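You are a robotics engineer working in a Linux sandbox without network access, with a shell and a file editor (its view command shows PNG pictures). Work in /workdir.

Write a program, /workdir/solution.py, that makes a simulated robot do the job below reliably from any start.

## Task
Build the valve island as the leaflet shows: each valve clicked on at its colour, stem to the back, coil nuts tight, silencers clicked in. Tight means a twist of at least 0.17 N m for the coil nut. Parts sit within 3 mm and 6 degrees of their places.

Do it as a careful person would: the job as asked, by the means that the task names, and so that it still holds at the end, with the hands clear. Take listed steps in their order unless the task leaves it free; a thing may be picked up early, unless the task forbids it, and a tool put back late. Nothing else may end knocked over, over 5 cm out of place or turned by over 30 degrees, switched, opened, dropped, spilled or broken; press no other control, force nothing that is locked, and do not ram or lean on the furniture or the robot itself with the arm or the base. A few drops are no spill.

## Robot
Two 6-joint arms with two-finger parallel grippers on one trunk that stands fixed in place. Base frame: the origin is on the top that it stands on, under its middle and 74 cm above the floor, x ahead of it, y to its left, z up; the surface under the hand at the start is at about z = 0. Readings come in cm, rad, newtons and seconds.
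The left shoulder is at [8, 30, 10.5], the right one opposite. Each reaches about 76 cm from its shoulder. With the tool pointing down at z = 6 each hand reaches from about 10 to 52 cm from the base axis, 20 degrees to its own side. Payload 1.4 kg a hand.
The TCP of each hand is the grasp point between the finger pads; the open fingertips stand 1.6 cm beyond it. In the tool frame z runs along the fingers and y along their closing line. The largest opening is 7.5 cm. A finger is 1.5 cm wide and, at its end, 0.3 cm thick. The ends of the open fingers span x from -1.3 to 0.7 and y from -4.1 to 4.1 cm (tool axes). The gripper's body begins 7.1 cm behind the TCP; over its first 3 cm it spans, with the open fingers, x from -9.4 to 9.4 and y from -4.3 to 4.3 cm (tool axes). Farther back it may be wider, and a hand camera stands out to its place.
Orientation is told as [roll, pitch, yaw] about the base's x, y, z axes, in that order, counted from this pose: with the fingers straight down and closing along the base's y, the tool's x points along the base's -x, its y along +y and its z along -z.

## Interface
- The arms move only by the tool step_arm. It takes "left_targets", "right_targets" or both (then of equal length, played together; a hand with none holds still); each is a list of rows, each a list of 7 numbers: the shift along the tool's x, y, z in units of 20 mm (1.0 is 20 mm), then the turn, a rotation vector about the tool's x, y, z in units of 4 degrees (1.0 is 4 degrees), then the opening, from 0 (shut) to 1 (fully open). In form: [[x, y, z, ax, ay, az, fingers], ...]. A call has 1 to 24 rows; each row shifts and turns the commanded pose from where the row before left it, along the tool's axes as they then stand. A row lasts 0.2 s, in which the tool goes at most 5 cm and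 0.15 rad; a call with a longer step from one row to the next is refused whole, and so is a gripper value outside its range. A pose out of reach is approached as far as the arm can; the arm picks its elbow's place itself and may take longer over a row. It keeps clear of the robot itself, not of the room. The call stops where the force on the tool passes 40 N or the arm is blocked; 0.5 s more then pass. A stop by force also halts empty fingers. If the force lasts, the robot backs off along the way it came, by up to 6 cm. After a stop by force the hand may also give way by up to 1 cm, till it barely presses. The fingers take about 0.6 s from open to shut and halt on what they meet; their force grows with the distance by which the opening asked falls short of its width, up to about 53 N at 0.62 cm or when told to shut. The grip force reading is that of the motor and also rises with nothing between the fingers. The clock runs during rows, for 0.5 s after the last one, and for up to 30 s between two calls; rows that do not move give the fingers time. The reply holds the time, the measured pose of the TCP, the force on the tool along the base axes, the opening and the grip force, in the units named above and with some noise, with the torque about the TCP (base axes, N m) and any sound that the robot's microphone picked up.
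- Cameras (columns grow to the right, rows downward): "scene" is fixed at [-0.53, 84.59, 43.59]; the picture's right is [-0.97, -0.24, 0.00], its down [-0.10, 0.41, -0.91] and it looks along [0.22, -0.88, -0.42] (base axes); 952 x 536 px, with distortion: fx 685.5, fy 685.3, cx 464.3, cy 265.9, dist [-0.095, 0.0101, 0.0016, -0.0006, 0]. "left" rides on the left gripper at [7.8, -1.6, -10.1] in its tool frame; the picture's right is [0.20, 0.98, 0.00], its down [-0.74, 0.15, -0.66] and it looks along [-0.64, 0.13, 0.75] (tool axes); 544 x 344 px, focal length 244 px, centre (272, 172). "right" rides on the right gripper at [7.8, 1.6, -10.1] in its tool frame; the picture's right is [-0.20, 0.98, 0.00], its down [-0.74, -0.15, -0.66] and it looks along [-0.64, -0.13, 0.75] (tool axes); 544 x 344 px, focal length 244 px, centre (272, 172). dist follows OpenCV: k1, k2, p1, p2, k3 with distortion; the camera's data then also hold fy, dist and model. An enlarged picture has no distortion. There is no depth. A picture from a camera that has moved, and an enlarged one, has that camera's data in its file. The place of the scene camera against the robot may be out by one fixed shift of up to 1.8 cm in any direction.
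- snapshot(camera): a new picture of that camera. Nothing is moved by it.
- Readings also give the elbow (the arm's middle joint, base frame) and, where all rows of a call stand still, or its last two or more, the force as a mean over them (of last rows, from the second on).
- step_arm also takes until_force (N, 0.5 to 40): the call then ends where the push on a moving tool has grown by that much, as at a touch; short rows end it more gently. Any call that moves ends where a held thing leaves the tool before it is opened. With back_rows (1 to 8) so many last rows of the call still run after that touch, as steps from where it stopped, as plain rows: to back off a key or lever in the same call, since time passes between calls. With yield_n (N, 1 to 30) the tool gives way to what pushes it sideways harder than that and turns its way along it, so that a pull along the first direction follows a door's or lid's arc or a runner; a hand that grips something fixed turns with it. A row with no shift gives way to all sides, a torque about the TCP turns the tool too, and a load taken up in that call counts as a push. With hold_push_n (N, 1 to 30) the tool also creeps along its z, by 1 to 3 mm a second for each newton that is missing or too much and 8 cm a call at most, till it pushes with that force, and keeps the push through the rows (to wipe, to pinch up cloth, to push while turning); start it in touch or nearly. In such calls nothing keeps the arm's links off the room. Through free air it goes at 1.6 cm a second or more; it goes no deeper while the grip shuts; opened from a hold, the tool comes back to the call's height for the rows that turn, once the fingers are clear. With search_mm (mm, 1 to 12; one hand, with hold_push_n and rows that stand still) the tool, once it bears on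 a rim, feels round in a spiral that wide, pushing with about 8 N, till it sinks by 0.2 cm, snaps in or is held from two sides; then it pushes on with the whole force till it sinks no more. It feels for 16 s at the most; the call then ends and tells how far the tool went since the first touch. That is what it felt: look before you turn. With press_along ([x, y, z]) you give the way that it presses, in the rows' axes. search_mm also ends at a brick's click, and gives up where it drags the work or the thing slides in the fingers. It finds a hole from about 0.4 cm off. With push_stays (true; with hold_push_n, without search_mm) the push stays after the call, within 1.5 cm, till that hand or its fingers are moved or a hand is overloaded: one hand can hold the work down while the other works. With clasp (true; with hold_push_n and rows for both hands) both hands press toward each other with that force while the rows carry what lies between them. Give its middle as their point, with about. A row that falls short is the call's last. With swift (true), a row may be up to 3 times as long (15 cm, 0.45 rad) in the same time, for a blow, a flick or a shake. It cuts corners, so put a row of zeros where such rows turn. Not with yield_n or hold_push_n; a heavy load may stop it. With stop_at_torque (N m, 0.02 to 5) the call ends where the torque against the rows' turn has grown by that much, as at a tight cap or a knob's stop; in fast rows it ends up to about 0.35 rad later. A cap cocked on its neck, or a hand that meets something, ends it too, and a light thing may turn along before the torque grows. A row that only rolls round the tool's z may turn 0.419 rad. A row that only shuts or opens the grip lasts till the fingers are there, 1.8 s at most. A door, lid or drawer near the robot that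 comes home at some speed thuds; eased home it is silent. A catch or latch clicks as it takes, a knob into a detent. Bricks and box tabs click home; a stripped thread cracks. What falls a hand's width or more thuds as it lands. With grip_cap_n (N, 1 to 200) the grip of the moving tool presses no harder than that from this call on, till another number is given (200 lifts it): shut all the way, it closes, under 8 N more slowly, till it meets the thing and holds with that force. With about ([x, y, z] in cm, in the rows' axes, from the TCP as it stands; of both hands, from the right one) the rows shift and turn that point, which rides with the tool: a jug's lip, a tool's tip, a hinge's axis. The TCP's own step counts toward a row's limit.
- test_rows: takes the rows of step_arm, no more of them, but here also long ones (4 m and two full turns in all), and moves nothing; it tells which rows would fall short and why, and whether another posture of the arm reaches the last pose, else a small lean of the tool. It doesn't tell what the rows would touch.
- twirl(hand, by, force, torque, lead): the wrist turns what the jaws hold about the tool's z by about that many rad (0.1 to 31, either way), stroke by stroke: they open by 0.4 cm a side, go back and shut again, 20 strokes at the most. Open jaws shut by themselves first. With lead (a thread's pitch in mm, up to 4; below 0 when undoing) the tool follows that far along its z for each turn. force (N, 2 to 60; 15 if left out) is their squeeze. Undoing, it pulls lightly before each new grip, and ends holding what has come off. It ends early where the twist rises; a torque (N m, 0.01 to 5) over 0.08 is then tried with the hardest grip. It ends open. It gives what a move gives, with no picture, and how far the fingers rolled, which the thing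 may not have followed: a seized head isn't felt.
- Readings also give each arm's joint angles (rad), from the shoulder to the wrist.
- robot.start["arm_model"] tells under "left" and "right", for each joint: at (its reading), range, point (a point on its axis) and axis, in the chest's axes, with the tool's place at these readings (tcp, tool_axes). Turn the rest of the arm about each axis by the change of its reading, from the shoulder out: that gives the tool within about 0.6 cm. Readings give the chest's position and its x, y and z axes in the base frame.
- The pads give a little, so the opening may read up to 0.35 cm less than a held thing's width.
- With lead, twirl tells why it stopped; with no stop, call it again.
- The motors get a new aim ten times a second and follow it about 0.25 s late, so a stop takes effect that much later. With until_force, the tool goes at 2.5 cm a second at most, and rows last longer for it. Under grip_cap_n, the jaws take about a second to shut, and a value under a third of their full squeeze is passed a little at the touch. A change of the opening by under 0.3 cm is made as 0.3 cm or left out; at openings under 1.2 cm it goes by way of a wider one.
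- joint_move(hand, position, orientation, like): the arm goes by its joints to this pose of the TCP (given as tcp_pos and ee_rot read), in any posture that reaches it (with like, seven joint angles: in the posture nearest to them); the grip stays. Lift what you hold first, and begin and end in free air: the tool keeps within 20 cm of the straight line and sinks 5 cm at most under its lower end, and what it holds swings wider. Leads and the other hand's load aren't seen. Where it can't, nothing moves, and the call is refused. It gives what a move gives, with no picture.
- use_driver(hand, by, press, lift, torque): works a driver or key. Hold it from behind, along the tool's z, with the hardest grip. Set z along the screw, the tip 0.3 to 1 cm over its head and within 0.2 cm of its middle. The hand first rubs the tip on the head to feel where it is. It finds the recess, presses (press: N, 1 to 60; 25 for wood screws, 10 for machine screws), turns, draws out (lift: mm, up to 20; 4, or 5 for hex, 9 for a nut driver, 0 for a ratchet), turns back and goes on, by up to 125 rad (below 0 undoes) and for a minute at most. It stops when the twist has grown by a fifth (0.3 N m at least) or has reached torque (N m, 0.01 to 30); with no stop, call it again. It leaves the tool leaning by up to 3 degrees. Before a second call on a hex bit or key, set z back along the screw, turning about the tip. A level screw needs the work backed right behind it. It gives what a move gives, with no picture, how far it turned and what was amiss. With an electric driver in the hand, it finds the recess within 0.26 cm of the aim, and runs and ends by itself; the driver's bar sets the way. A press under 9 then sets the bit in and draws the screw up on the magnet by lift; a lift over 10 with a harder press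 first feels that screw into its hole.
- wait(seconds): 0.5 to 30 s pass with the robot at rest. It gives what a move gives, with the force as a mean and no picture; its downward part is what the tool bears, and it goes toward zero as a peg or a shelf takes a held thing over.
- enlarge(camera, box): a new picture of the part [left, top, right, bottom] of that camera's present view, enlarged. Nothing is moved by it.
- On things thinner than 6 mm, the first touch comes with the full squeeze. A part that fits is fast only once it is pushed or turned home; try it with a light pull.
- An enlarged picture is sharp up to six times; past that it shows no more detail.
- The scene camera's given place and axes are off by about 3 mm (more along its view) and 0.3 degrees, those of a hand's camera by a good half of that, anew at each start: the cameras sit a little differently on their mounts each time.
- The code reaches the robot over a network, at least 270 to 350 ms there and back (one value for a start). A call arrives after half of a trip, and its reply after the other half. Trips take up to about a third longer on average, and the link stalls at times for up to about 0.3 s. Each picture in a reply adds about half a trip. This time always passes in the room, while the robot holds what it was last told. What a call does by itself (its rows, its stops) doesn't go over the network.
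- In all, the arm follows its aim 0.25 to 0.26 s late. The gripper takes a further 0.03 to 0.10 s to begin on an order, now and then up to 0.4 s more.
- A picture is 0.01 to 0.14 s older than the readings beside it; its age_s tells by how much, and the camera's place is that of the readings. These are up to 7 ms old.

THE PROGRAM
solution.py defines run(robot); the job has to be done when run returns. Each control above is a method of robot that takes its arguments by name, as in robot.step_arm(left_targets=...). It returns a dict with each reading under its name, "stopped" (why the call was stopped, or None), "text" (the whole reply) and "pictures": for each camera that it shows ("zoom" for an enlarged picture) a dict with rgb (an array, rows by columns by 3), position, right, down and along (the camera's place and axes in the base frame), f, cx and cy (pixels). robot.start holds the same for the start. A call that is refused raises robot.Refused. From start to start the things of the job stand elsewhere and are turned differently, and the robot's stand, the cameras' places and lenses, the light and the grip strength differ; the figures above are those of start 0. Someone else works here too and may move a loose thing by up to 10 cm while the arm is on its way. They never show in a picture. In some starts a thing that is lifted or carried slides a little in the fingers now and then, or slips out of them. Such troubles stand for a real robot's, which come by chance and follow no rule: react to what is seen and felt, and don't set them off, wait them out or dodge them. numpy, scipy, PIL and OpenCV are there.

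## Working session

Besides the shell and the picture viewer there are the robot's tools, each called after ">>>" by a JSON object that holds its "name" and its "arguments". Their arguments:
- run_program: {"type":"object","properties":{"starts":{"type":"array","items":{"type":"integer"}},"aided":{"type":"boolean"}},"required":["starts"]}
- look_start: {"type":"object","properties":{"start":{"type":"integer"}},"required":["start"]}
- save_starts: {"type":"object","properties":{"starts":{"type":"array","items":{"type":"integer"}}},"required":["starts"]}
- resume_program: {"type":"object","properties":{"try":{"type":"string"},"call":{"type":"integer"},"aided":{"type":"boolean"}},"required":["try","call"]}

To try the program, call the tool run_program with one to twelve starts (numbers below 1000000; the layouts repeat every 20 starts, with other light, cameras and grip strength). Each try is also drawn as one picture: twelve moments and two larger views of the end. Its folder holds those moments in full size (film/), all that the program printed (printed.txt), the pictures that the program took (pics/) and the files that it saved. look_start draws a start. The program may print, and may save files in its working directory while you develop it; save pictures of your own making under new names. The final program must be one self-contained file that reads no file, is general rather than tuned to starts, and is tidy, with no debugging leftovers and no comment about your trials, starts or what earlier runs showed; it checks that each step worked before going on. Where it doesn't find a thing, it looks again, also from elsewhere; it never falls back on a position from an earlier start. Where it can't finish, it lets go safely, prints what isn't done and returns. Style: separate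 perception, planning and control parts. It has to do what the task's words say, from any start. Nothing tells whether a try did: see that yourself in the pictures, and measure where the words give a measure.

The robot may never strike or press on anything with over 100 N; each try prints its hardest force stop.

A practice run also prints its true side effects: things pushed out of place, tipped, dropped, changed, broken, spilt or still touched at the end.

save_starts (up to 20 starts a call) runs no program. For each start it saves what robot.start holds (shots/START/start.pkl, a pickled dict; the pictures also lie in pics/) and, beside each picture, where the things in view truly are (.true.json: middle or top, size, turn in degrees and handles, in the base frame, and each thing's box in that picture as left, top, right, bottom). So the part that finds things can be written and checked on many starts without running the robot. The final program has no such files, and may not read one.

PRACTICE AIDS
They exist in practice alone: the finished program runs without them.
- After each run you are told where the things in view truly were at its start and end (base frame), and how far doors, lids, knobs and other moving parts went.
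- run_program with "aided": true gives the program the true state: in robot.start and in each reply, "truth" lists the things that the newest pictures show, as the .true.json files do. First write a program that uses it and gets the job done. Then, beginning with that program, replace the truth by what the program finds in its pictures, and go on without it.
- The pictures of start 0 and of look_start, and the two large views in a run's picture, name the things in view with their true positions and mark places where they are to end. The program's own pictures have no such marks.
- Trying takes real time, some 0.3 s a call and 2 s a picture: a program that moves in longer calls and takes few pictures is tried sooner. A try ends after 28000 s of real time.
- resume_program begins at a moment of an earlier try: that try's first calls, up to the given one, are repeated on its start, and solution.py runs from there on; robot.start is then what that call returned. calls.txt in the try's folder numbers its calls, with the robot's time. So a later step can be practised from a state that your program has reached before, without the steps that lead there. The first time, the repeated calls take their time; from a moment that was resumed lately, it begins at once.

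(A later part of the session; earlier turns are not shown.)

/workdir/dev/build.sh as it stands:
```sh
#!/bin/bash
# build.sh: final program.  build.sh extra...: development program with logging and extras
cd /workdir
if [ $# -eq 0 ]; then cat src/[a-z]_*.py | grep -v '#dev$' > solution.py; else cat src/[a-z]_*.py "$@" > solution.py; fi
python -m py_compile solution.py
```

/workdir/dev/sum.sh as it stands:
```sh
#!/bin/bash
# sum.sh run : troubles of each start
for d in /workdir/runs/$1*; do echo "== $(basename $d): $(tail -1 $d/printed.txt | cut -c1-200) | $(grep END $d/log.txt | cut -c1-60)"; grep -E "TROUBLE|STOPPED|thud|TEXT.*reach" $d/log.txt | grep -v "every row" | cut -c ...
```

```bash
cd /workdir; grep -h -E "take coil nut.*tilt (1[0-9][0-9]|[6-9][0-9]) err" runs/*/log.txt | cut -c1-200 | head; grep -l "coil nut has slipped\|find coil nut" runs/*/log.txt; for f in $(grep -l "find coil nut" runs/0[45]*/log.txt); do echo $f; grep -E "TROUBLE|find coil nut|take coil nut" $f | cut -c1-170 | head -12; done
```

```text
[2654 c1223 p172] take coil nut left shift [-0.09 -0.03 -0.  ] tilt 8 open 3.9 sag 0.14 q 0.76 TRUTH [12.9, 6.9, 0.7] yaw -102.0 tilt 180 err [-0.01  0.12 -0.05] -> 0.0
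runs/031_start5/log.txt
runs/031_start6/log.txt
runs/037_start19/log.txt
runs/039_start25/log.txt
runs/039_start27/log.txt
runs/041_start1/log.txt
runs/041_start29/log.txt
runs/041_start32/log.txt
runs/051_start29/log.txt
runs/052_start101/log.txt
runs/052_start110/log.txt
runs/054_start122/log.txt
runs/054_start126/log.txt
runs/055_start138/log.txt
runs/058_start151/log.txt
runs/041_start1/log.txt
[746 c390 p76] take coil nut left shift [-0.09  0.4   0.04] tilt 0 open 4.4 q 0.83 TRUTH [19.2, 45.3, 0.7] yaw 67.0 tilt 0 err [-0.39 -0.11 -0.02] -> -5.8
[1081 c508 p85] take coil nut left shift [-0.06  0.29  0.03] tilt 0 open 4.4 q 0.86 TRUTH [31.8, 42.7, 0.7] yaw 66.0 tilt 0 err [-0.29  0.01 -0.05] -> 0.0
[1414 c624 p96] take coil nut left shift [-0.16  0.24  0.02] tilt 29 open 4.4 q 0.86 TRUTH [12.7, 37.1, 0.7] yaw -101.0 tilt 0 err [-0.32 -0.44 -0.05] -> None
[1463 c647 p99] TROUBLE the coil nut is not where it was
[1469 c650 p100] find coil nut [21.5  -8.07  0.  ] 1 0
[1476 c653 p101] take coil nut left shift [0.08 0.37 0.05] tilt 0 open 4.4 q 0.81 TRUTH [22.0, -7.5, 0.7] yaw 23.0 tilt 0 err [ 0.65 -0.57  0.01] -> 5.8
[1875 c811 p117] TROUBLE the silencer was not gripped well
runs/041_start29/log.txt
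[428 c204 p43] TROUBLE the left arm was stopped: stopped in row 5 (left hand): the force on the tool passed its limit at 40 N (the readings are from after the stop); the 
[673 c337 p62] TROUBLE the right arm was stopped: stopped in row 7 (right hand): the held thing left the tool; the commanded pose is now the measured one
[947 c485 p86] take coil nut left shift [0.12 0.19 0.02] tilt 0 open 4.4 q 0.83 TRUTH [24.3, 23.6, 0.7] yaw -73.0 tilt 0 err [ 0.08  0.18 -0.03] -> 5.8
[1267 c598 p95] take coil nut left shift [-0.07 -0.04  0.  ] tilt 0 open 4.4 q 0.82 TRUTH [40.1, 27.5, 0.7] yaw -48.0 tilt 0 err [ 0.09  0.21 -0.06] -> 0.0
[1598 c710 p104] take coil nut right shift [0.2  0.07 0.06] tilt 0 open 4.4 q 0.75 TRUTH [15.4, 16.1, 0.7] yaw -77.0 tilt 0 err [0.08 0.03 0.  ] -> -5.8
[1983 c857 p117] TROUBLE the right arm was stopped: stopped in row 19 (right hand): the held thing left the tool; the commanded pose is now the measured one
[2042 c890 p124] TROUBLE the right arm was stopped: stopped in row 8 (right hand): the held thing left the tool; the commanded pose is now the measured one
[2048 c895 p125] TROUBLE a coil nut is not on its stem
[2052 c898 p126] find coil nut [29.98 -7.22  0.  ] 1 1
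[2056 c901 p127] find coil nut [29.98  1.78  0.  ] 1 1
[2061 c904 p128] find coil nut [ 29.98 -16.22   0.  ] 1 1
[2066 c907 p129] find coil nut [38.98 -7.22  0.  ] 1 1
runs/041_start32/log.txt
[184 c63 p19] TROUBLE the gasket was not gripped well
[192 c69 p20] TROUBLE the gasket is not where it was
[280 c111 p29] TROUBLE the gasket cannot be mounted from its grip
[351 c149 p36] TROUBLE the gasket is not where it was
[412 c177 p43] TROUBLE the gasket is not where it was
[428 c184 p45] TROUBLE the gasket has moved
[1068 c522 p98] take coil nut left shift [ 0.04 -0.21 -0.05] tilt 0 open 4.4 q 0.77 TRUTH [35.7, 21.0, 0.7] yaw -80.0 tilt 0 err [-0.18 -0.35 -0.11] -> 5.8
[1392 c631 p107] TROUBLE the coil nut is not where it was
[1396 c634 p108] find coil nut [45.01 18.45  0.  ] 1 1
[1402 c637 p109] find coil nut [45.01 27.45  0.  ] 1 0
[1410 c640 p110] take coil nut left shift [ 0.1  -0.18 -0.05] tilt 0 open 4.4 q 0.82 TRUTH [51.5, 23.7, 0.7] yaw -12.0 tilt 0 err [-0.09 -0.14 -0.11] -> 0.0
[1776 c773 p120] take coil nut left shift [0.   0.21 0.03] tilt 7 open 4.4 q 0.78 TRUTH [13.4, 23.1, 0.7] yaw -106.0 tilt 0 err [-0.22 -0.04 -0.02] -> -5.8
runs/051_start29/log.txt
[1830 c857 p118] TROUBLE a coil has turned on its stem
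[1881 c883 p125] take coil nut right shift [0.17 0.16 0.01] tilt 0 open 4.4 q 0.73 TRUTH [15.4, 16.1, 0.7] yaw -77.0 tilt 0 err [ 0.05  0.12 -0.04] -> -5.8
[1891 c890 p125] TROUBLE the right arm was stopped: stopped in row 8 (right hand): the held thing left the tool; the commanded pose is now the measured one
[1897 c895 p126] find coil nut [15.46 16.22  0.  ] 1 0
[1902 c898 p127] take coil nut right shift [-0.2   0.2   0.02] tilt 7 open 4.4 q 0.80 TRUTH [15.4, 15.8, 0.7] yaw -83.0 tilt 0 err [-0.08  0.4  -0.03] -> -5.8
runs/052_start101/log.txt
[429 c211 p45] TROUBLE the left arm was stopped: stopped in row 9 (left hand): the held thing left the tool; the commanded pose is now the measured one
[547 c282 p55] TROUBLE the left arm was stopped: stopped in row 8 (left hand): the held thing left the tool; the commanded pose is now the measured one
[798 c423 p80] take coil nut left shift [0.09 0.35 0.06] tilt 0 open 4.4 q 0.83 TRUTH [19.2, 45.3, 0.7] yaw 67.0 tilt 0 err [-0.48 -0.14  0.02] -> -5.8
[1154 c548 p89] TROUBLE the coil nut is not where it was
[1159 c551 p90] find coil nut [ 20.07 -19.51   0.  ] 1 1
[1164 c553 p90] TROUBLE the right arm was stopped: stopped in row 14 (right hand): the held thing left the tool; the commanded pose is now the measured one
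[1178 c558 p90] TROUBLE the left arm would meet the robot
[1178 c559 p90] TROUBLE the left arm would meet the robot
[1178 c560 p90] TROUBLE the left arm would meet the robot
[1178 c561 p90] TROUBLE the left arm would meet the robot
[1178 c562 p90] TROUBLE the left arm would meet the robot
[1178 c563 p90] TROUBLE the left arm would meet the robot
runs/052_start110/log.txt
[167 c57 p19] TROUBLE the gasket has moved
[794 c396 p75] TROUBLE the coil nut is not where it was
[798 c399 p76] find coil nut [34.63 29.5   0.  ] 1 0
[810 c402 p77] take coil nut left shift [-0.15 -0.06 -0.01] tilt 0 open 4.4 q 0.81 TRUTH [36.5, 22.5, 0.7] yaw -172.0 tilt 0 err [-0.18 -0.01 -0.06] -> 5.8
[1160 c527 p88] take coil nut left shift [-0.11  0.1  -0.01] tilt 0 open 4.4 q 0.76 TRUTH [41.2, 35.8, 0.7] yaw 127.0 tilt 0 err [-0.05  0.27 -0.06] -> 0.0
[1490 c639 p97] take coil nut left shift [-0.32 -0.24  0.04] tilt 0 open 4.4 q 0.79 TRUTH [17.2, 10.6, 0.7] yaw 7.0 tilt 0 err [-0.2  -0.12 -0.01] -> -5.8
runs/054_start122/log.txt
[630 c295 p59] TROUBLE the coil is not where it was
[873 c415 p80] take coil nut left shift [ 0.14 -0.15 -0.  ] tilt 0 open 4.4 sag -0.01 q 0.85 TRUTH [19.6, 20.4, 0.7] yaw 33.0 tilt 0 err [ 0.02  0.   -0.05] -> 5.8
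[1205 c528 p89] take coil nut left shift [ 0.02  0.02 -0.  ] tilt 0 open 4.4 sag -0.04 q 0.82 TRUTH [28.5, 31.4, 0.7] yaw -95.0 tilt 0 err [ 0.05  0.08 -0.06] -> 0.0
[1218 c537 p90] TROUBLE the left arm was stopped: stopped in row 5 (left hand): the held thing left the tool; the commanded pose is now the measured one
[1225 c543 p91] find coil nut [28.78 31.48  0.  ] 1 0
[1236 c547 p92] take coil nut left shift [-0.08  0.04 -0.  ] tilt 0 open 4.4 sag -0.05 q 0.85 TRUTH [32.7, 36.0, 0.7] yaw -151.0 tilt 0 err [-0.04  0.08 -0.06] -> 0.0
[1572 c664 p102] take coil nut left shift [-0.04  0.02 -0.  ] tilt 0 open 4.4 sag -0.03 q 0.86 TRUTH [28.7, 30.8, 0.7] yaw -95.0 tilt 0 err [-0.02  0.16 -0.06] -> -5.8
runs/054_start126/log.txt
[541 c267 p51] TROUBLE the yellow valve has moved
[696 c354 p64] TROUBLE the coil was not gripped well
[705 c362 p66] TROUBLE the coil is not where it was
[924 c483 p87] take coil nut right shift [-0.19 -0.05 -0.  ] tilt 0 open 4.4 sag 0.31 q 0.81 TRUTH [13.3, 12.0, 0.7] yaw -121.0 tilt 0 err [-0.31  0.22 -0.04] -> -5.8
[1255 c597 p96] take coil nut left shift [ 0.25 -0.02 -0.  ] tilt 0 open 4.4 sag 0.00 q 0.77 TRUTH [21.8, 19.5, 0.7] yaw 11.0 tilt 0 err [ 0.13  0.19 -0.06] -> 5.8
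[1576 c715 p106] find coil nut [44.11 -2.16  0.  ] 1 1
[1583 c718 p107] find coil nut [22.11 -2.07  0.  ] 1 0
[1593 c722 p108] TROUBLE the coil nut is not where it was
[1598 c726 p109] find coil nut [40.52 26.23  0.  ] 1 0
[1607 c730 p110] take coil nut left shift [ 0.02 -0.04 -0.  ] tilt 0 open 4.4 sag -0.24 q 0.80 TRUTH [41.0, 26.6, 0.7] yaw -20.0 tilt 0 err [-0.16  0.27 -0.05] -> 0.0
runs/055_start138/log.txt
[1041 c528 p88] take coil nut left shift [-0.2   0.08 -0.  ] tilt 0 open 4.4 sag -0.03 q 0.82  -> 5.8
[1395 c656 p97] take coil nut left shift [-0.06  0.07 -0.  ] tilt 0 open 4.4 sag -0.05 q 0.85  -> 0.0
[1752 c785 p107] TROUBLE the coil nut is not where it was
[1761 c791 p108] find coil nut [14.61 26.69  0.  ] 1 1
[1765 c794 p109] find coil nut [14.61 35.69  0.  ] 1 1
[1771 c797 p110] find coil nut [14.61 17.69  0.  ] 1 0
[1782 c801 p111] take coil nut left shift [ 0.02 -0.18 -0.  ] tilt 0 open 4.4 sag 0.00 q 0.82  -> -5.8
runs/058_start151/log.txt
[2260 c995 p132] TROUBLE the right arm was stopped: out of reach
[2425 c1088 p147] TROUBLE a coil has turned on its stem
[2555 c1173 p157] TROUBLE a coil has turned on its stem
[2615 c1208 p169] TROUBLE a coil nut is not on its stem
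[2620 c1211 p170] find coil nut [20.39 -2.13  0.  ] 1 1
[2625 c1214 p171] find coil nut [20.39  6.87  0.  ] 1 0
[2654 c1223 p172] take coil nut left shift [-0.09 -0.03 -0.  ] tilt 8 open 3.9 sag 0.14 q 0.76 TRUTH [12.9, 6.9, 0.7] yaw -102.0 tilt 180 err [-0.01  0.12 -0.05] -> 0.0
[3233 c1417 p180] TROUBLE a coil nut is not tight
[3773 c1600 p183] TROUBLE a coil nut is not tight
[4318 c1787 p186] TROUBLE a coil nut is not tight
[4860 c1971 p189] TROUBLE a coil nut is not tight
[5400 c2155 p192] TROUBLE a coil nut is not tight
```

```bash
cd /workdir; dev/build.sh dev/logp.py; df -h /workdir | tail -1
```

```text
/dev/vda        252G   11G   71G  14% /
```

>>> {"name": "run_program", "arguments": {"starts": [151,145,146,147,148,149,150,152,153,154,155,156]}}

```text
start 151: the program ran to its end; ended at 2219 s after 914 calls; force stops 0; side effects: none; picture: runs/059_start151/film.png
truly, at the start (base frame, cm): black gasket middle [38.2, 8.8, 1.6], turned -90.0 degrees; solenoid coil middle [5.7, -14.1, 1.4], turned 161.0 degrees; black gasket middle [38.2, 2.8, 1.6], turned -90.0 degrees; solenoid coil middle [36.7, -24.1, 1.4], turned 107.0 degrees; black gasket middle [38.2, -3.2, 1.6], turned -90.0 degrees; solenoid coil middle [24.0, -21.1, 1.4], turned -95.0 degrees; red valve middle [30.3, -6.4, 1.6], turned 97.0 degrees; yellow valve middle [29.7, 10.4, 1.6], turned 100.0 degrees; coil nut middle [12.2, 9.9, 0.7], turned 90.0 degrees; blue valve middle [28.9, 1.6, 3.4], turned -73.0 degrees; silencer middle [41.8, -8.0, 0.9], turned -79.0 degrees; silencer middle [33.0, -18.7, 0.9], turned 6.0 degrees; valve ball middle [33.7, 36.0, 2.1], turned -90.0 degrees; valve ball middle [33.7, 40.4, 2.1], turned -90.0 degrees; red gasket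 middle [33.7, 45.4, 1.6], turned -90.0 degrees; valve island leaflet middle [54.9, -3.1, 13.3], turned -89.0 degrees
truly, at the end (base frame, cm): solenoid coil middle [20.3, 3.6, 7.4], turned -91.0 degrees; black gasket middle [19.2, -8.0, 2.8], turned -90.0 degrees; solenoid coil middle [20.2, -2.3, 7.4], turned -91.0 degrees; black gasket middle [19.2, -2.2, 2.8], turned -90.0 degrees; solenoid coil middle [20.2, -8.1, 7.4], turned -91.0 degrees; red valve middle [19.2, 3.6, 6.4], turned -90.0 degrees; coil nut middle [20.2, -8.0, 9.5], turned -141.0 degrees; yellow valve middle [19.2, -2.2, 6.4], turned -91.0 degrees; coil nut middle [20.2, -2.2, 9.5], turned 1.0 degrees; blue valve middle [19.2, -8.0, 6.4], turned -91.0 degrees; coil nut middle [20.3, 3.6, 9.5], turned 7.0 degrees; silencer middle [19.2, -13.0, 3.7], turned -40.0 degrees; silencer middle [19.2, 8.6, 3.7], turned 31.0 degrees; filter bowl middle [15.7, -52.0, 8.2], turned -90.0 degrees; bowl guard middle [15.7, -52.0, 7.7], turned -90.0 degrees; clogged element middle [15.7, -52.0, 6.9], turned -90.0 degrees
The valve island is built.

start 145: the program ran to its end; ended at 2303 s after 963 calls; force stops 0; side effects: none; picture: runs/059_start145/film.png
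truly, at the start (base frame, cm): black gasket middle [43.2, 3.8, 1.6], turned -90.0 degrees; solenoid coil middle [11.1, -9.7, 1.4], turned -176.0 degrees; solenoid coil middle [31.7, -27.1, 1.4], turned 38.0 degrees; black gasket middle [43.2, -8.2, 1.6], turned -90.0 degrees; solenoid coil middle [32.7, -5.0, 1.4], turned -157.0 degrees; red valve middle [35.9, -10.7, 3.4], turned -89.0 degrees; coil nut middle [2.9, 16.5, 0.7], turned -3.0 degrees; yellow valve middle [23.9, 14.5, 1.6], turned -2.0 degrees; coil nut middle [37.6, 24.3, 0.7], turned -37.0 degrees; blue valve middle [33.4, 3.1, 1.6], turned -151.0 degrees; coil nut middle [43.0, 13.0, 0.7], turned 48.0 degrees; silencer middle [43.2, -14.2, 2.9], turned -90.0 degrees; silencer middle [46.9, -17.7, 0.9], turned 81.0 degrees; valve ball middle [38.7, 31.0, 2.1], turned -90.0 degrees; valve ball middle [38.7, 35.4, 2.1], turned -90.0 degrees; red gasket middle [38.7, 40.4, 1.6], turned -90.0 degrees
truly, at the end (base frame, cm): black gasket middle [24.2, -7.2, 2.8], turned -91.0 degrees; solenoid coil middle [25.2, -7.3, 7.4], turned -91.0 degrees; black gasket middle [24.2, -13.0, 2.8], turned -90.0 degrees; solenoid coil middle [25.2, -1.5, 7.4], turned -92.0 degrees; black gasket middle [24.2, -1.4, 2.8], turned -90.0 degrees; solenoid coil middle [25.2, -12.9, 7.4], turned -91.0 degrees; red valve middle [24.2, -1.4, 6.4], turned -91.0 degrees; coil nut middle [25.2, -13.0, 9.5], turned 145.0 degrees; yellow valve middle [24.2, -7.2, 6.4], turned -91.0 degrees; coil nut middle [25.2, -7.3, 9.5], turned 108.0 degrees; blue valve middle [24.2, -13.0, 6.4], turned -91.0 degrees; coil nut middle [25.2, -1.4, 9.5], turned -11.0 degrees; silencer middle [24.2, -18.0, 3.7], turned -40.0 degrees; silencer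 middle [24.2, 3.6, 3.7], turned 57.0 degrees; filter bowl middle [20.7, -57.0, 8.2], turned -90.0 degrees; bowl guard middle [20.7, -57.0, 7.7], turned -90.0 degrees
The valve island is built.

start 146: the program ran to its end; ended at 2313 s after 993 calls; force stops 0; side effects: none; picture: runs/059_start146/film.png
truly, at the start (base frame, cm): black gasket middle [48.2, 8.8, 1.6], turned -90.0 degrees; solenoid coil middle [20.2, -25.5, 1.4], turned -59.0 degrees; black gasket middle [48.2, 2.8, 1.6], turned -90.0 degrees; solenoid coil middle [31.3, -20.5, 1.4], turned -105.0 degrees; black gasket middle [48.2, -3.2, 1.6], turned -90.0 degrees; solenoid coil middle [38.4, -18.9, 1.4], turned -68.0 degrees; red valve middle [39.7, -6.3, 1.6], turned -64.0 degrees; yellow valve middle [39.0, 13.9, 1.6], turned -8.0 degrees; coil nut middle [21.8, 19.5, 0.7], turned 11.0 degrees; blue valve middle [40.8, 4.1, 3.4], turned -100.0 degrees; coil nut middle [41.0, 26.6, 0.7], turned -20.0 degrees; silencer middle [44.1, -19.0, 0.9], turned -86.0 degrees; silencer middle [50.3, -19.1, 0.9], turned -39.0 degrees; valve ball middle [43.7, 36.0, 2.1], turned -90.0 degrees; valve ball middle [43.7, 40.4, 2.1], turned -90.0 degrees; red gasket middle [43.7, 45.4, 1.6], turned -90.0 degrees
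truly, at the end (base frame, cm): black gasket middle [29.2, -2.2, 2.8], turned -91.0 degrees; solenoid coil middle [30.2, 3.6, 7.4], turned -89.0 degrees; black gasket middle [29.2, 3.6, 2.8], turned -90.0 degrees; solenoid coil middle [30.2, -8.1, 7.4], turned -90.0 degrees; black gasket middle [29.2, -8.0, 2.8], turned -90.0 degrees; solenoid coil middle [30.2, -2.2, 7.4], turned -91.0 degrees; red valve middle [29.2, 3.6, 6.4], turned -91.0 degrees; coil nut middle [30.2, -8.0, 9.5], turned -118.0 degrees; yellow valve middle [29.2, -2.2, 6.4], turned -91.0 degrees; coil nut middle [30.2, 3.6, 9.4], turned -50.0 degrees; blue valve middle [29.2, -8.0, 6.4], turned -91.0 degrees; coil nut middle [30.2, -2.2, 9.4], turned 5.0 degrees; silencer middle [29.2, 8.6, 3.7], turned 73.0 degrees; silencer middle [29.2, -13.0, 3.7], turned -99.0 degrees; baffle nut middle [25.7, -52.0, 9.4], turned -90.0 degrees; filter bowl middle [25.7, -52.0, 8.2], turned -90.0 degrees
The valve island is built.

start 147: the program ran to its end; ended at 2228 s after 924 calls; force stops 0; side effects: none; picture: runs/059_start147/film.png
truly, at the start (base frame, cm): black gasket middle [48.3, 8.4, 1.6], turned -91.0 degrees; solenoid coil middle [16.4, -15.6, 1.4], turned 117.0 degrees; black gasket middle [48.2, 2.8, 1.6], turned -90.0 degrees; black gasket middle [48.2, -3.2, 1.6], turned -90.0 degrees; solenoid coil middle [37.8, -15.8, 1.4], turned 174.0 degrees; red valve middle [38.5, -8.4, 3.4], turned -86.0 degrees; coil nut middle [23.0, 15.9, 0.7], turned 156.0 degrees; yellow valve middle [40.2, 8.0, 1.6], turned -103.0 degrees; coil nut middle [30.0, 18.3, 0.7], turned -36.0 degrees; blue valve middle [37.9, -0.9, 1.6], turned 166.0 degrees; coil nut middle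 [35.3, 20.2, 0.7], turned -52.0 degrees; silencer middle [42.2, -10.8, 0.9], turned 178.0 degrees; silencer middle [36.5, -23.8, 0.9], turned -10.0 degrees; valve ball middle [43.7, 36.0, 2.1], turned -90.0 degrees; valve ball middle [43.7, 40.4, 2.1], turned -90.0 degrees; red gasket middle [43.7, 45.4, 1.6], turned -90.0 degrees
truly, at the end (base frame, cm): black gasket middle [29.2, 3.6, 2.8], turned -90.0 degrees; solenoid coil middle [30.2, 3.6, 7.4], turned -91.0 degrees; black gasket middle [29.2, -8.0, 2.8], turned -90.0 degrees; solenoid coil middle [30.2, -8.0, 7.4], turned -90.0 degrees; black gasket middle [29.2, -2.2, 2.8], turned -90.0 degrees; solenoid coil middle [30.2, -2.3, 7.4], turned -91.0 degrees; red valve middle [29.2, 3.6, 6.4], turned -91.0 degrees; coil nut middle [30.2, 3.6, 9.4], turned -151.0 degrees; yellow valve middle [29.2, -2.2, 6.4], turned -91.0 degrees; coil nut middle [30.2, -8.0, 9.4], turned -145.0 degrees; blue valve middle [29.2, -8.0, 6.4], turned -91.0 degrees; coil nut middle [30.2, -2.2, 9.4], turned -117.0 degrees; silencer middle [29.2, 8.6, 3.7], turned -106.0 degrees; silencer middle [29.2, -13.0, 3.7], turned -80.0 degrees; baffle nut middle [25.7, -52.0, 9.4], turned -90.0 degrees; filter bowl middle [25.7, -52.0, 8.2], turned -90.0 degrees
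The valve island is built.

start 148: the program ran to its end; ended at 2017 s after 892 calls; force stops 0; side effects: none; picture: runs/059_start148/film.png
truly, at the start (base frame, cm): black gasket middle [48.2, 18.8, 1.6], turned -90.0 degrees; solenoid coil middle [11.5, -7.1, 1.4], turned -133.0 degrees; black gasket middle [48.2, 12.8, 1.6], turned -90.0 degrees; solenoid coil middle [32.4, -15.2, 1.4], turned -72.0 degrees; black gasket middle [48.2, 6.8, 1.6], turned -90.0 degrees; solenoid coil middle [36.1, -7.3, 1.4], turned -72.0 degrees; red valve middle [38.9, 7.3, 3.4], turned -117.0 degrees; coil nut middle [22.0, 26.0, 0.7], turned -169.0 degrees; yellow valve middle [38.1, 18.9, 1.6], turned -178.0 degrees; coil nut middle [32.4, 28.7, 0.7], turned 59.0 degrees; blue valve middle [39.2, 13.3, 3.4], turned -90.0 degrees; coil nut middle [41.4, 31.2, 0.7], turned 124.0 degrees; silencer middle [43.9, -0.1, 0.9], turned 70.0 degrees; silencer middle [42.9, -11.7, 0.9], turned 179.0 degrees; new element middle [25.7, -29.0, 1.7], turned -90.0 degrees; baffle nut middle [25.7, -42.0, 9.4], turned -90.0 degrees
truly, at the end (base frame, cm): black gasket middle [29.2, 7.8, 2.8], turned -91.0 degrees; solenoid coil middle [30.2, 13.5, 7.4], turned -91.0 degrees; black gasket middle [29.2, 13.6, 2.8], turned -90.0 degrees; solenoid coil middle [30.2, 7.7, 7.4], turned -91.0 degrees; black gasket middle [29.2, 2.0, 2.8], turned -90.0 degrees; solenoid coil middle [30.2, 2.1, 7.4], turned -90.0 degrees; red valve middle [29.2, 13.6, 6.4], turned -91.0 degrees; coil nut middle [30.2, 13.6, 9.4], turned 141.0 degrees; yellow valve middle [29.2, 7.8, 6.4], turned -91.0 degrees; coil nut middle [30.2, 2.0, 9.4], turned 64.0 degrees; blue valve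 middle [29.2, 2.0, 6.4], turned -91.0 degrees; coil nut middle [30.2, 7.8, 9.4], turned 71.0 degrees; silencer middle [29.2, 18.6, 3.7], turned 93.0 degrees; silencer middle [29.2, -3.0, 3.7], turned -43.0 degrees; baffle nut middle [25.7, -42.0, 9.4], turned -90.0 degrees; filter bowl middle [25.7, -42.0, 8.2], turned -90.0 degrees
The valve island is built.

start 149: the program ran to its end; ended at 2151 s after 915 calls; force stops 0; side effects: none; picture: runs/059_start149/film.png
truly, at the start (base frame, cm): black gasket middle [48.2, 8.8, 1.6], turned -90.0 degrees; solenoid coil middle [10.6, -13.2, 1.4], turned 176.0 degrees; black gasket middle [48.2, 2.8, 1.6], turned -90.0 degrees; solenoid coil middle [23.2, -22.2, 1.4], turned -114.0 degrees; black gasket middle [48.2, -3.2, 1.6], turned -90.0 degrees; solenoid coil middle [28.8, -21.6, 1.4], turned -100.0 degrees; red valve middle [40.6, -5.2, 1.6], turned 167.0 degrees; coil nut middle [15.4, 16.1, 0.7], turned -77.0 degrees; yellow valve middle [38.4, 13.8, 1.6], turned 97.0 degrees; coil nut middle [24.3, 23.6, 0.7], turned -73.0 degrees; blue valve middle [41.5, 3.9, 1.6], turned -55.0 degrees; coil nut middle [40.1, 27.5, 0.7], turned -48.0 degrees; silencer middle [48.2, -9.2, 2.9], turned -90.0 degrees; silencer middle [43.5, -14.8, 0.9], turned -130.0 degrees; valve ball middle [43.7, 36.0, 2.1], turned -90.0 degrees; valve ball middle [43.7, 40.4, 2.1], turned -90.0 degrees
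truly, at the end (base frame, cm): black gasket middle [29.2, 3.6, 2.8], turned -90.0 degrees; solenoid coil middle [30.2, 3.6, 7.4], turned -91.0 degrees; black gasket middle [29.2, -2.2, 2.8], turned -90.0 degrees; solenoid coil middle [30.2, -2.3, 7.4], turned -90.0 degrees; black gasket middle [29.2, -8.0, 2.8], turned -91.0 degrees; solenoid coil middle [30.2, -8.0, 7.4], turned -90.0 degrees; red valve middle [29.2, 3.6, 6.4], turned -91.0 degrees; coil nut middle [30.2, -8.0, 9.4], turned -73.0 degrees; yellow valve middle [29.2, -2.2, 6.4], turned -91.0 degrees; coil nut middle [30.2, 3.6, 9.4], turned -20.0 degrees; blue valve middle [29.2, -8.0, 6.4], turned -91.0 degrees; coil nut middle [30.2, -2.2, 9.4], turned -75.0 degrees; silencer middle [29.2, -13.0, 3.7], turned -39.0 degrees; silencer middle [29.2, 8.6, 3.7], turned 173.0 degrees; baffle nut middle [25.7, -52.0, 9.4], turned -90.0 degrees; filter bowl middle [25.7, -52.0, 8.2], turned -90.0 degrees
The valve island is built.

start 150: the program ran to its end; ended at 2218 s after 940 calls; force stops 0; side effects: none; picture: runs/059_start150/film.png
truly, at the start (base frame, cm): black gasket middle [43.2, 18.8, 1.6], turned -90.0 degrees; black gasket middle [43.2, 12.8, 1.6], turned -90.0 degrees; solenoid coil middle [30.1, -11.6, 1.4], turned 71.0 degrees; black gasket middle [43.2, 6.8, 1.6], turned -90.0 degrees; solenoid coil middle [36.2, -5.1, 1.4], turned 145.0 degrees; red valve middle [33.1, 7.1, 1.6], turned 32.0 degrees; yellow valve middle [26.0, 27.3, 3.4], turned -64.0 degrees; coil nut middle [36.5, 22.5, 0.7], turned -172.0 degrees; blue valve middle [34.2, 15.8, 3.4], turned -81.0 degrees; coil nut middle [34.6, 29.4, 0.7], turned 117.0 degrees; silencer middle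 [43.2, 0.8, 2.9], turned -90.0 degrees; silencer middle [37.6, -14.6, 0.9], turned -110.0 degrees; new element middle [20.7, -29.0, 1.7], turned -90.0 degrees; filter bowl middle [20.7, -42.0, 8.2], turned -90.0 degrees; bowl guard middle [20.7, -42.0, 7.7], turned -90.0 degrees; clogged element middle [20.7, -42.0, 6.9], turned -90.0 degrees
truly, at the end (base frame, cm): black gasket middle [24.2, 2.0, 2.8], turned -90.0 degrees; solenoid coil middle [25.2, 2.0, 7.4], turned -92.0 degrees; black gasket middle [24.2, 7.8, 2.8], turned -90.0 degrees; solenoid coil middle [25.2, 7.8, 7.4], turned -90.0 degrees; black gasket middle [24.2, 13.6, 2.8], turned -91.0 degrees; solenoid coil middle [25.2, 13.5, 7.4], turned -91.0 degrees; red valve middle [24.2, 13.6, 6.4], turned -91.0 degrees; coil nut middle [25.2, 7.8, 9.5], turned 94.0 degrees; yellow valve middle [24.2, 7.8, 6.4], turned -91.0 degrees; coil nut middle [25.2, 2.0, 9.4], turned 123.0 degrees; blue valve middle [24.2, 2.0, 6.4], turned -91.0 degrees; coil nut middle [25.2, 13.6, 9.4], turned 77.0 degrees; silencer middle [24.2, 18.6, 3.7], turned -147.0 degrees; silencer middle [24.2, -3.0, 3.7], turned -40.0 degrees; baffle nut middle [20.7, -42.0, 9.4], turned -90.0 degrees; filter bowl middle [20.7, -42.0, 8.2], turned -90.0 degrees
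The valve island is built.

start 152: the program ran to its end; ended at 2027 s after 839 calls; force stops 0; side effects: none; picture: runs/059_start152/film.png
truly, at the start (base frame, cm): black gasket middle [48.2, 8.8, 1.6], turned -90.0 degrees; solenoid coil middle [13.7, -13.8, 1.4], turned 102.0 degrees; black gasket middle [48.2, 2.8, 1.6], turned -90.0 degrees; solenoid coil middle [38.4, -16.2, 1.4], turned -39.0 degrees; black gasket middle [48.3, -3.1, 1.6], turned -92.0 degrees; solenoid coil middle [31.9, -21.5, 1.4], turned -108.0 degrees; red valve middle [37.2, -7.8, 1.6], turned -144.0 degrees; coil nut middle [13.4, 23.1, 0.7], turned -106.0 degrees; yellow valve middle [34.5, 13.2, 3.4], turned -71.0 degrees; coil nut middle [35.7, 21.0, 0.7], turned -80.0 degrees; blue valve middle [38.3, 2.3, 1.6], turned 50.0 degrees; coil nut middle [45.3, 18.5, 0.7], turned -14.0 degrees; silencer middle [48.2, -9.2, 2.9], turned -90.0 degrees; silencer middle [48.2, -14.2, 2.9], turned -90.0 degrees; valve ball middle [43.7, 36.0, 2.1], turned -90.0 degrees; valve ball middle [43.7, 40.4, 2.1], turned -90.0 degrees
truly, at the end (base frame, cm): black gasket middle [29.2, -8.0, 2.8], turned -90.0 degrees; solenoid coil middle [30.2, 3.5, 7.4], turned -91.0 degrees; black gasket middle [29.2, 3.6, 2.8], turned -90.0 degrees; solenoid coil middle [30.2, -2.2, 7.4], turned -91.0 degrees; black gasket middle [29.2, -2.2, 2.8], turned -90.0 degrees; solenoid coil middle [30.1, -8.0, 7.4], turned -90.0 degrees; red valve middle [29.2, 3.6, 6.4], turned -91.0 degrees; coil nut middle [30.2, -8.0, 9.5], turned 61.0 degrees; yellow valve middle [29.2, -2.2, 6.4], turned -91.0 degrees; coil nut middle [30.2, 3.6, 9.5], turned -131.0 degrees; blue valve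 middle [29.2, -8.0, 6.4], turned -91.0 degrees; coil nut middle [30.2, -2.2, 9.5], turned -66.0 degrees; silencer middle [29.2, 8.6, 3.7], turned -72.0 degrees; silencer middle [29.2, -13.0, 3.7], turned -31.0 degrees; filter bowl middle [25.7, -52.0, 8.2], turned -90.0 degrees; bowl guard middle [25.7, -52.0, 7.7], turned -90.0 degrees
The valve island is built.

start 153: the program ran to its end; ended at 2155 s after 923 calls; force stops 0; side effects: none; picture: runs/059_start153/film.png
truly, at the start (base frame, cm): black gasket middle [48.2, 8.8, 1.6], turned -90.0 degrees; solenoid coil middle [34.4, -20.9, 1.4], turned -83.0 degrees; black gasket middle [48.2, 2.8, 1.6], turned -90.0 degrees; solenoid coil middle [26.2, -20.2, 1.4], turned 73.0 degrees; black gasket middle [48.2, -3.2, 1.6], turned -90.0 degrees; solenoid coil middle [42.7, -18.8, 1.4], turned 166.0 degrees; red valve middle [35.3, -9.6, 1.6], turned 118.0 degrees; yellow valve middle [40.0, 14.6, 3.4], turned -113.0 degrees; blue valve middle [38.9, 5.3, 1.6], turned -105.0 degrees; coil nut middle [46.4, 20.8, 0.7], turned 136.0 degrees; silencer middle [51.9, -12.0, 0.9], turned -92.0 degrees; silencer middle [48.2, -14.2, 2.9], turned -90.0 degrees; valve ball middle [43.7, 36.0, 2.1], turned -90.0 degrees; valve ball middle [43.7, 40.4, 2.1], turned -90.0 degrees; red gasket middle [43.7, 45.4, 1.6], turned -90.0 degrees; new element middle [25.7, -39.0, 1.7], turned -90.0 degrees
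truly, at the end (base frame, cm): black gasket middle [29.2, -8.0, 2.8], turned -90.0 degrees; solenoid coil middle [30.2, -8.0, 7.4], turned -89.0 degrees; black gasket middle [29.2, -2.2, 2.8], turned -90.0 degrees; solenoid coil middle [30.2, 3.6, 7.4], turned -91.0 degrees; black gasket middle [29.2, 3.6, 2.8], turned -90.0 degrees; solenoid coil middle [30.2, -2.2, 7.4], turned -91.0 degrees; red valve middle [29.2, 3.6, 6.4], turned -91.0 degrees; coil nut middle [30.2, -2.2, 9.5], turned -62.0 degrees; yellow valve middle [29.2, -2.2, 6.4], turned -91.0 degrees; coil nut middle [30.2, -8.0, 9.4], turned -163.0 degrees; blue valve middle [29.2, -8.0, 6.4], turned -91.0 degrees; coil nut middle [30.2, 3.6, 9.5], turned 66.0 degrees; silencer middle [29.2, 8.6, 3.7], turned 71.0 degrees; silencer middle [29.2, -13.0, 3.7], turned 99.0 degrees; baffle nut middle [25.7, -52.0, 9.4], turned -90.0 degrees; filter bowl middle [25.7, -52.0, 8.2], turned -90.0 degrees
The valve island is built.

start 154: the program ran to its end; ended at 2218 s after 977 calls; force stops 0; side effects: none; picture: runs/059_start154/film.png
truly, at the start (base frame, cm): black gasket middle [48.2, 23.8, 1.6], turned -90.0 degrees; solenoid coil middle [12.9, 2.0, 1.4], turned -112.0 degrees; black gasket middle [48.4, 17.7, 1.6], turned -90.0 degrees; solenoid coil middle [38.9, -7.8, 1.4], turned 59.0 degrees; black gasket middle [48.2, 11.8, 1.6], turned -90.0 degrees; solenoid coil middle [33.2, -3.0, 1.4], turned -118.0 degrees; red valve middle [41.1, 7.4, 1.6], turned -59.0 degrees; coil nut middle [11.8, 20.6, 0.7], turned -138.0 degrees; yellow valve middle [32.5, 32.0, 3.4], turned -72.0 degrees; coil nut middle [20.7, 34.6, 0.7], turned 166.0 degrees; blue valve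 middle [37.8, 17.7, 1.6], turned 173.0 degrees; coil nut middle [46.8, 36.0, 0.7], turned -121.0 degrees; silencer middle [48.2, 5.8, 2.9], turned -90.0 degrees; silencer middle [43.4, 1.3, 0.9], turned 55.0 degrees; air filter leaflet middle [52.6, -39.0, 13.3], turned -90.0 degrees; baffle nut middle [25.7, -37.0, 9.4], turned -90.0 degrees
truly, at the end (base frame, cm): black gasket middle [29.2, 18.6, 2.8], turned -91.0 degrees; solenoid coil middle [30.2, 18.5, 7.4], turned -91.0 degrees; black gasket middle [29.2, 7.0, 2.8], turned -90.0 degrees; solenoid coil middle [30.2, 12.8, 7.4], turned -90.0 degrees; black gasket middle [29.2, 12.8, 2.8], turned -90.0 degrees; solenoid coil middle [30.2, 7.0, 7.4], turned -92.0 degrees; red valve middle [29.2, 18.6, 6.4], turned -91.0 degrees; coil nut middle [30.2, 7.0, 9.4], turned -145.0 degrees; yellow valve middle [29.2, 12.8, 6.4], turned -90.0 degrees; coil nut middle [30.2, 12.8, 9.4], turned 76.0 degrees; blue valve middle [29.2, 7.0, 6.4], turned -91.0 degrees; coil nut middle [30.2, 18.6, 9.4], turned 133.0 degrees; silencer middle [29.2, 23.6, 3.7], turned -149.0 degrees; silencer middle [29.2, 2.0, 3.7], turned -47.0 degrees; baffle nut middle [25.7, -37.0, 9.4], turned -90.0 degrees; filter bowl middle [25.7, -37.0, 8.2], turned -90.0 degrees
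The valve island is built.

start 155: the program ran to its end; ended at 1987 s after 851 calls; force stops 0; side effects: none; picture: runs/059_start155/film.png
truly, at the start (base frame, cm): black gasket middle [48.2, 18.8, 1.6], turned -90.0 degrees; solenoid coil middle [37.1, -0.4, 1.4], turned 12.0 degrees; black gasket middle [48.2, 12.8, 1.6], turned -90.0 degrees; solenoid coil middle [22.9, -7.1, 1.4], turned 79.0 degrees; black gasket middle [48.2, 6.8, 1.6], turned -90.0 degrees; solenoid coil middle [42.6, -4.2, 1.4], turned 165.0 degrees; red valve middle [37.8, 4.7, 3.4], turned -89.0 degrees; coil nut middle [25.6, 36.6, 0.7], turned 89.0 degrees; yellow valve middle [40.8, 25.9, 3.4], turned -103.0 degrees; coil nut middle [30.9, 31.2, 0.7], turned 59.0 degrees; blue valve middle [37.4, 15.9, 1.6], turned -85.0 degrees; coil nut middle [51.8, 36.3, 0.7], turned -156.0 degrees; silencer middle [48.2, 0.8, 2.9], turned -90.0 degrees; silencer middle [48.2, -4.2, 2.9], turned -90.0 degrees; new element middle [25.7, -29.0, 1.7], turned -90.0 degrees; air filter leaflet middle [52.6, -44.0, 13.3], turned -90.0 degrees
truly, at the end (base frame, cm): black gasket middle [29.2, 13.6, 2.8], turned -90.0 degrees; solenoid coil middle [30.2, 13.6, 7.4], turned -91.0 degrees; black gasket middle [29.2, 7.8, 2.8], turned -90.0 degrees; solenoid coil middle [30.2, 7.7, 7.4], turned -91.0 degrees; black gasket middle [29.2, 2.0, 2.8], turned -91.0 degrees; solenoid coil middle [30.2, 1.9, 7.4], turned -91.0 degrees; red valve middle [29.2, 13.6, 6.4], turned -91.0 degrees; coil nut middle [30.2, 13.6, 9.4], turned -51.0 degrees; yellow valve middle [29.2, 7.8, 6.4], turned -91.0 degrees; coil nut middle [30.2, 7.8, 9.4], turned -44.0 degrees; blue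 valve middle [29.2, 2.0, 6.4], turned -91.0 degrees; coil nut middle [30.2, 2.0, 9.4], turned -88.0 degrees; silencer middle [29.2, 18.6, 3.7], turned -121.0 degrees; silencer middle [29.2, -3.0, 3.7], turned 95.0 degrees; baffle nut middle [25.7, -42.0, 9.4], turned -90.0 degrees; filter bowl middle [25.7, -42.0, 8.2], turned -90.0 degrees
The valve island is built.

start 156: the program ran to its end; ended at 2012 s after 878 calls; force stops 0; side effects: none; picture: runs/059_start156/film.png
truly, at the start (base frame, cm): black gasket middle [48.2, 18.8, 1.6], turned -90.0 degrees; solenoid coil middle [18.1, -9.2, 1.4], turned -173.0 degrees; black gasket middle [48.2, 12.8, 1.6], turned -90.0 degrees; solenoid coil middle [31.2, -10.6, 1.4], turned 11.0 degrees; black gasket middle [48.2, 6.8, 1.6], turned -90.0 degrees; solenoid coil middle [40.3, -1.2, 1.4], turned -23.0 degrees; red valve middle [37.4, 7.0, 1.6], turned 33.0 degrees; coil nut middle [27.4, 27.4, 0.7], turned 75.0 degrees; yellow valve middle [37.5, 20.4, 3.4], turned -84.0 degrees; coil nut middle [22.2, 19.2, 0.7], turned -92.0 degrees; blue valve middle [39.8, 13.5, 3.4], turned -89.0 degrees; coil nut middle [39.4, 25.2, 0.7], turned 80.0 degrees; silencer middle [54.0, 2.8, 0.9], turned 4.0 degrees; silencer middle [50.2, -11.4, 0.9], turned 47.0 degrees; new element middle [25.7, -29.0, 1.7], turned -90.0 degrees; air filter leaflet middle [52.6, -44.0, 13.3], turned -90.0 degrees
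truly, at the end (base frame, cm): black gasket middle [29.2, 13.6, 2.8], turned -90.0 degrees; solenoid coil middle [30.2, 13.6, 7.4], turned -91.0 degrees; black gasket middle [29.2, 7.8, 2.8], turned -90.0 degrees; solenoid coil middle [30.2, 2.0, 7.4], turned -90.0 degrees; black gasket middle [29.2, 2.0, 2.8], turned -90.0 degrees; solenoid coil middle [30.2, 7.8, 7.4], turned -91.0 degrees; red valve middle [29.2, 13.6, 6.4], turned -91.0 degrees; coil nut middle [30.2, 13.6, 9.5], turned 71.0 degrees; yellow valve middle [29.2, 7.8, 6.4], turned -91.0 degrees; coil nut middle [30.2, 2.0, 9.5], turned 47.0 degrees; blue valve middle [29.2, 2.0, 6.4], turned -91.0 degrees; coil nut middle [30.3, 7.8, 9.5], turned 48.0 degrees; silencer middle [29.2, 18.6, 3.7], turned 152.0 degrees; silencer middle [29.2, -3.0, 3.7], turned -70.0 degrees; baffle nut middle [25.7, -42.0, 9.4], turned -90.0 degrees; filter bowl middle [25.7, -42.0, 8.2], turned -90.0 degrees
The valve island is built.
```

```bash
cd /workdir; dev/sum.sh 059 8; grep -h "fingers " runs/059*/log.txt | cut -c1-100 | head -30; grep -h "coil turn" runs/059*/log.txt | cut -c1-100
```

```text
== 059_start145: The valve island is built. | [2302 c963 p141] END real 1731 s cpu 158
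[923 c446 p80] TROUBLE the coil nut is not where it was
[2155 c885 p126] TROUBLE no silencer can be gripped
[2164 c892 p129] TROUBLE no silencer can be gripped
== 059_start146: The valve island is built. | [2313 c993 p141] END real 1703 s cpu 143
[419 c189 p39] TROUBLE the red valve is not where it was
== 059_start147: The valve island is built. | [2228 c924 p133] END real 1688 s cpu 134
== 059_start148: The valve island is built. | [2016 c892 p131] END real 1667 s cpu 117
[1154 c541 p90] TROUBLE the coil nut is not where it was
== 059_start149: The valve island is built. | [2150 c915 p129] END real 1657 s cpu 126
== 059_start150: The valve island is built. | [2218 c940 p137] END real 1707 s cpu 134
[936 c452 p81]    STOPPED step_arm stopped in row 5 (left hand): the held thing left the tool; the commanded pose is now the measured one
[936 c452 p81] TROUBLE the left arm was stopped: stopped in row 5 (left hand): the held thing left the tool; the commanded pose is now the measured one
== 059_start151: The valve island is built. | [2218 c914 p132] END real 1644 s cpu 134
== 059_start152: The valve island is built. | [2026 c839 p118] END real 1531 s cpu 113
== 059_start153: The valve island is built. | [2154 c923 p136] END real 1659 s cpu 126
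== 059_start154: The valve island is built. | [2217 c977 p143] END real 1747 s cpu 135
[542 c268 p55]    STOPPED step_arm stopped in row 6 (left hand): the held thing left the tool; the commanded pose is now the measured one
[542 c268 p55] TROUBLE the left arm was stopped: stopped in row 6 (left hand): the held thing left the tool; the commanded pose is now the measured one
[583 c289 p58]    STOPPED step_arm stopped in row 24 (left hand): the held thing left the tool; the commanded pose is now the measured one
[583 c289 p58] TROUBLE the left arm was stopped: stopped in row 24 (left hand): the held thing left the tool; the commanded pose is now the measured one
== 059_start155: The valve island is built. | [1986 c851 p123] END real 1602 s cpu 111
== 059_start156: The valve island is built. | [2012 c878 p134] END real 1552 s cpu 135
[1921 c826 p124] TROUBLE the silencer is not where it was
[0 c1 p1] fingers left q 0.86 [-0.08 -0.04 -0.15  0.21 -0.11  0.15]
[0 c2 p2] fingers right q 0.89 [-0.03 -0.21 -0.26  0.03 -0.14 -0.11]
[0 c1 p1] fingers left q 0.88 [ 0.13  0.25 -0.29 -0.01  0.    0.03]
[0 c2 p2] fingers right q 0.89 [ 0.23 -0.06 -0.06  0.05 -0.01 -0.13]
[0 c1 p1] fingers left q 0.86 [-0.17 -0.01 -0.22  0.21 -0.27  0.13]
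[0 c2 p2] fingers right q 0.92 [-0.11  0.07 -0.1  -0.03 -0.08 -0.18]
[0 c1 p1] fingers left q 0.88 [ 0.13  0.02 -0.07  0.12 -0.03  0.09]
[0 c2 p2] fingers right q 0.92 [ 0.07  0.   -0.01  0.17 -0.1  -0.12]
[0 c1 p1] fingers left q 0.85 [ 0.    0.01 -0.08  0.08 -0.07  0.18]
[0 c2 p2] fingers right q 0.90 [-0.03  0.01  0.13 -0.03 -0.07 -0.06]
[0 c1 p1] fingers left q 0.81 [ 0.15  0.24 -0.02 -0.    0.11  0.08]
[0 c2 p2] fingers right q 0.89 [-0.16 -0.07 -0.05 -0.04 -0.23 -0.12]
[0 c1 p1] fingers left q 0.85 [-0.04 -0.16  0.16  0.21 -0.15  0.17]
[0 c2 p2] fingers right q 0.84 [-0.44 -0.07  0.41 -0.29 -0.18 -0.08]
[0 c1 p1] fingers left q 0.87 [-0.09 -0.04  0.21  0.09 -0.09  0.24]
[0 c2 p2] fingers right q 0.88 [ 0.18  0.03 -0.04 -0.01 -0.07 -0.16]
[0 c1 p1] fingers left q 0.81 [ 0.19  0.01 -0.2   0.1  -0.05 -0.01]
[0 c2 p2] fingers right q 0.90 [ 0.05 -0.06 -0.16  0.03 -0.14 -0.12]
[0 c1 p1] fingers left q 0.69 [-0.02 -0.02  0.06  0.19 -0.11  0.18]
[0 c2 p2] fingers right q 0.88 [-0.04 -0.01  0.31 -0.1   0.   -0.13]
[0 c1 p1] fingers left q 0.85 [-0.06  0.06  0.37  0.08 -0.    0.2 ]
[0 c2 p2] fingers right q 0.93 [ 0.01  0.22 -0.1  -0.05 -0.24 -0.19]
[0 c1 p1] fingers left q 0.81 [-0.11 -0.19 -0.21  0.04 -0.33  0.21]
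[0 c2 p2] fingers right q 0.92 [ 0.09  0.04 -0.11 -0.13 -0.02  0.03]
[1258 c561 p90] coil turn -1.918954470267547 [ 1.45  0.    0.   -0.58] 
[1659 c702 p105] coil turn 0.23727551680520614 [ 3.4  -1.69 -1.   -1.  ] 
[2088 c847 p118] coil turn -0.12471643369189192 [ 3.4  -1.19 -1.69 -1.  ] 
[1379 c624 p99] coil turn 0.9454398722990336 [ 3.4 -2.  -1.  -1. ] 
[1721 c746 p110] coil turn 1.6080777386240321 [ 3.4  -1.93  0.    0.  ] 
[2060 c869 p121] coil turn 0.030375158022647758 [ 6.   -0.24  0.    0.  ] 
[1313 c583 p94] coil turn -0.7895365011939113 [ 3.4  -1.   -1.38 -1.63] 
[1653 c697 p106] coil turn -1.228266425296262 [ 4.31 -1.    0.    0.  ] 
[2017 c816 p116] coil turn -0.06208836467684659 [3.4 0.  0.  0. ] 
[1141 c537 p89] coil turn -1.2316089312972487 [ 3.4 -2.   0.   0. ] 
[1493 c663 p104] coil turn -0.9460687813455516 [ 3.4  -1.   -1.02 -1.78] 
[1844 c796 p117] coil turn 0.0085537732531297 [ 3.4  -1.   -0.21 -0.6 ] 
[1327 c608 p97] coil turn -1.0138268637270016 [ 3.4  -1.   -1.31 -1.6 ] 
[1665 c722 p108] coil turn -0.08704826532995745 [ 3.4 -2.   0.   0. ] 
[2008 c846 p118] coil turn 0.4310536107947217 [3.35 0.   0.   0.  ] 
[1330 c599 p95] coil turn -1.311973278993659 [ 3.4 -1.  -1.  -2. ] 
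[1713 c732 p108] coil turn -0.37402019558171523 [ 3.4  -1.   -1.   -1.99] 
[2050 c852 p123] coil turn -1.7417857073690872 [ 3.4  -1.   -2.3  -2.47] 
[1234 c540 p90] coil turn 0.17247532381609806 [ 3.4   0.   -0.53 -1.22] 
[1596 c664 p99] coil turn -1.0774011760190545 [ 2.23  0.    0.   -0.38] 
[1975 c791 p112] coil turn -0.13689251384088352 [ 3.4 -2.  -1.  -1. ] 
[1192 c533 p87] coil turn -0.6795484071349891 [ 3.4  -0.98  0.   -1.  ] 
[1522 c648 p98] coil turn 0.44611793388911797 [ 3.52  0.    0.   -1.68] 
[1880 c766 p107] coil turn -0.21782445562549085 [3.21 0.   0.   0.  ] 
[1245 c572 p96] coil turn -0.3219942852965141 [ 0.4  -1.   -2.18 -1.65] 
[1594 c691 p107] coil turn 0.29757916948387464 [ 3.4 -2.   0.   0. ] 
[1940 c813 p118] coil turn -0.7854625253495872 [ 0.83 -1.   -1.   -0.61] 
[1285 c604 p100] coil turn -0.25076334720327764 [ 3.4   0.    0.   -1.91] 
[1651 c738 p113] coil turn -0.6773014383725398 [ 3.4  -1.   -1.   -1.88] 
[1986 c854 p126] coil turn -2.0911119454007077 [ 3.4  -1.   -1.   -1.87] 
[1155 c528 p89] coil turn -1.1619706386955797 [ 3.4 -1.  -1.  -2. ] 
[1498 c647 p100] coil turn -1.0465861598689814 [ 3.4 -2.   0.   0. ] 
[1839 c771 p111] coil turn -1.2583307995069573 [ 3.4  -1.   -0.68 -0.22] 
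[1062 c498 p85] coil turn -1.4995546764667684 [ 3.4  -1.   -1.   -1.83] 
[1399 c613 p96] coil turn -1.3073349892109503 [ 3.4 -2.   0.   0. ] 
[1735 c732 p109] coil turn -0.23634040457542013 [ 3.4  -1.   -1.64 -1.16] 
```

```bash
cd /workdir; sed -n '/c870 /,/c920 /p' runs/059_start145/log.txt | cut -c1-200 | head -60; grep -E "silencer" runs/059_start145/log.txt | cut -c1-200 | head -30; dev/build.sh; awk 'length>120' solution.py | head; wc -l solution.py; python -m pyflakes solution.py 2>&1 | head
```

```text
[2106 c854 p119] take silencer right shift [-0.25  0.19 -0.  ] tilt 0 open 3.8 sag -0.21 q 0.85  -> -10.85
[2144 c877 p123]   off seat silencer q 0.89 0.89 share 1.00 [ 0.01  0.01  0.03 -0.04 -0.21  0.  ] 
[2155 c885 p126] TROUBLE no silencer can be gripped
[2164 c892 p129] TROUBLE no silencer can be gripped
[2178 c897 p130] take silencer right shift [ 0.16  0.08 -0.  ] tilt 19 open 6.1 sag -0.27 q 0.85  -> None
[2225 c922 p133] take silencer left shift [ 0.38 -0.15 -0.01] tilt 45 open 3.8 sag -0.22 q 0.86  -> 10.85
[2263 c944 p138]   off seat silencer q 0.79 0.81 share 1.00 [-0.08 -0.02  0.06  0.49  0.29 -0.01] 
[2289 c958 p140]   off seat silencer q 0.88 0.88 share 1.00 [-0.   -0.03  0.05  0.39 -0.05 -0.  ] 
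[2295 c961 p141]   off seat silencer q 0.80 0.82 share 0.87 [ 0.03  0.01  0.05 -0.43  0.02 -0.03] 
[2295 c961 p141]   off seat silencer q 0.90 0.90 share 0.94 [ 0.03 -0.03 -0.    0.28 -0.02 -0.03] 
2920 solution.py
python3.13: No module named pyflakes
```

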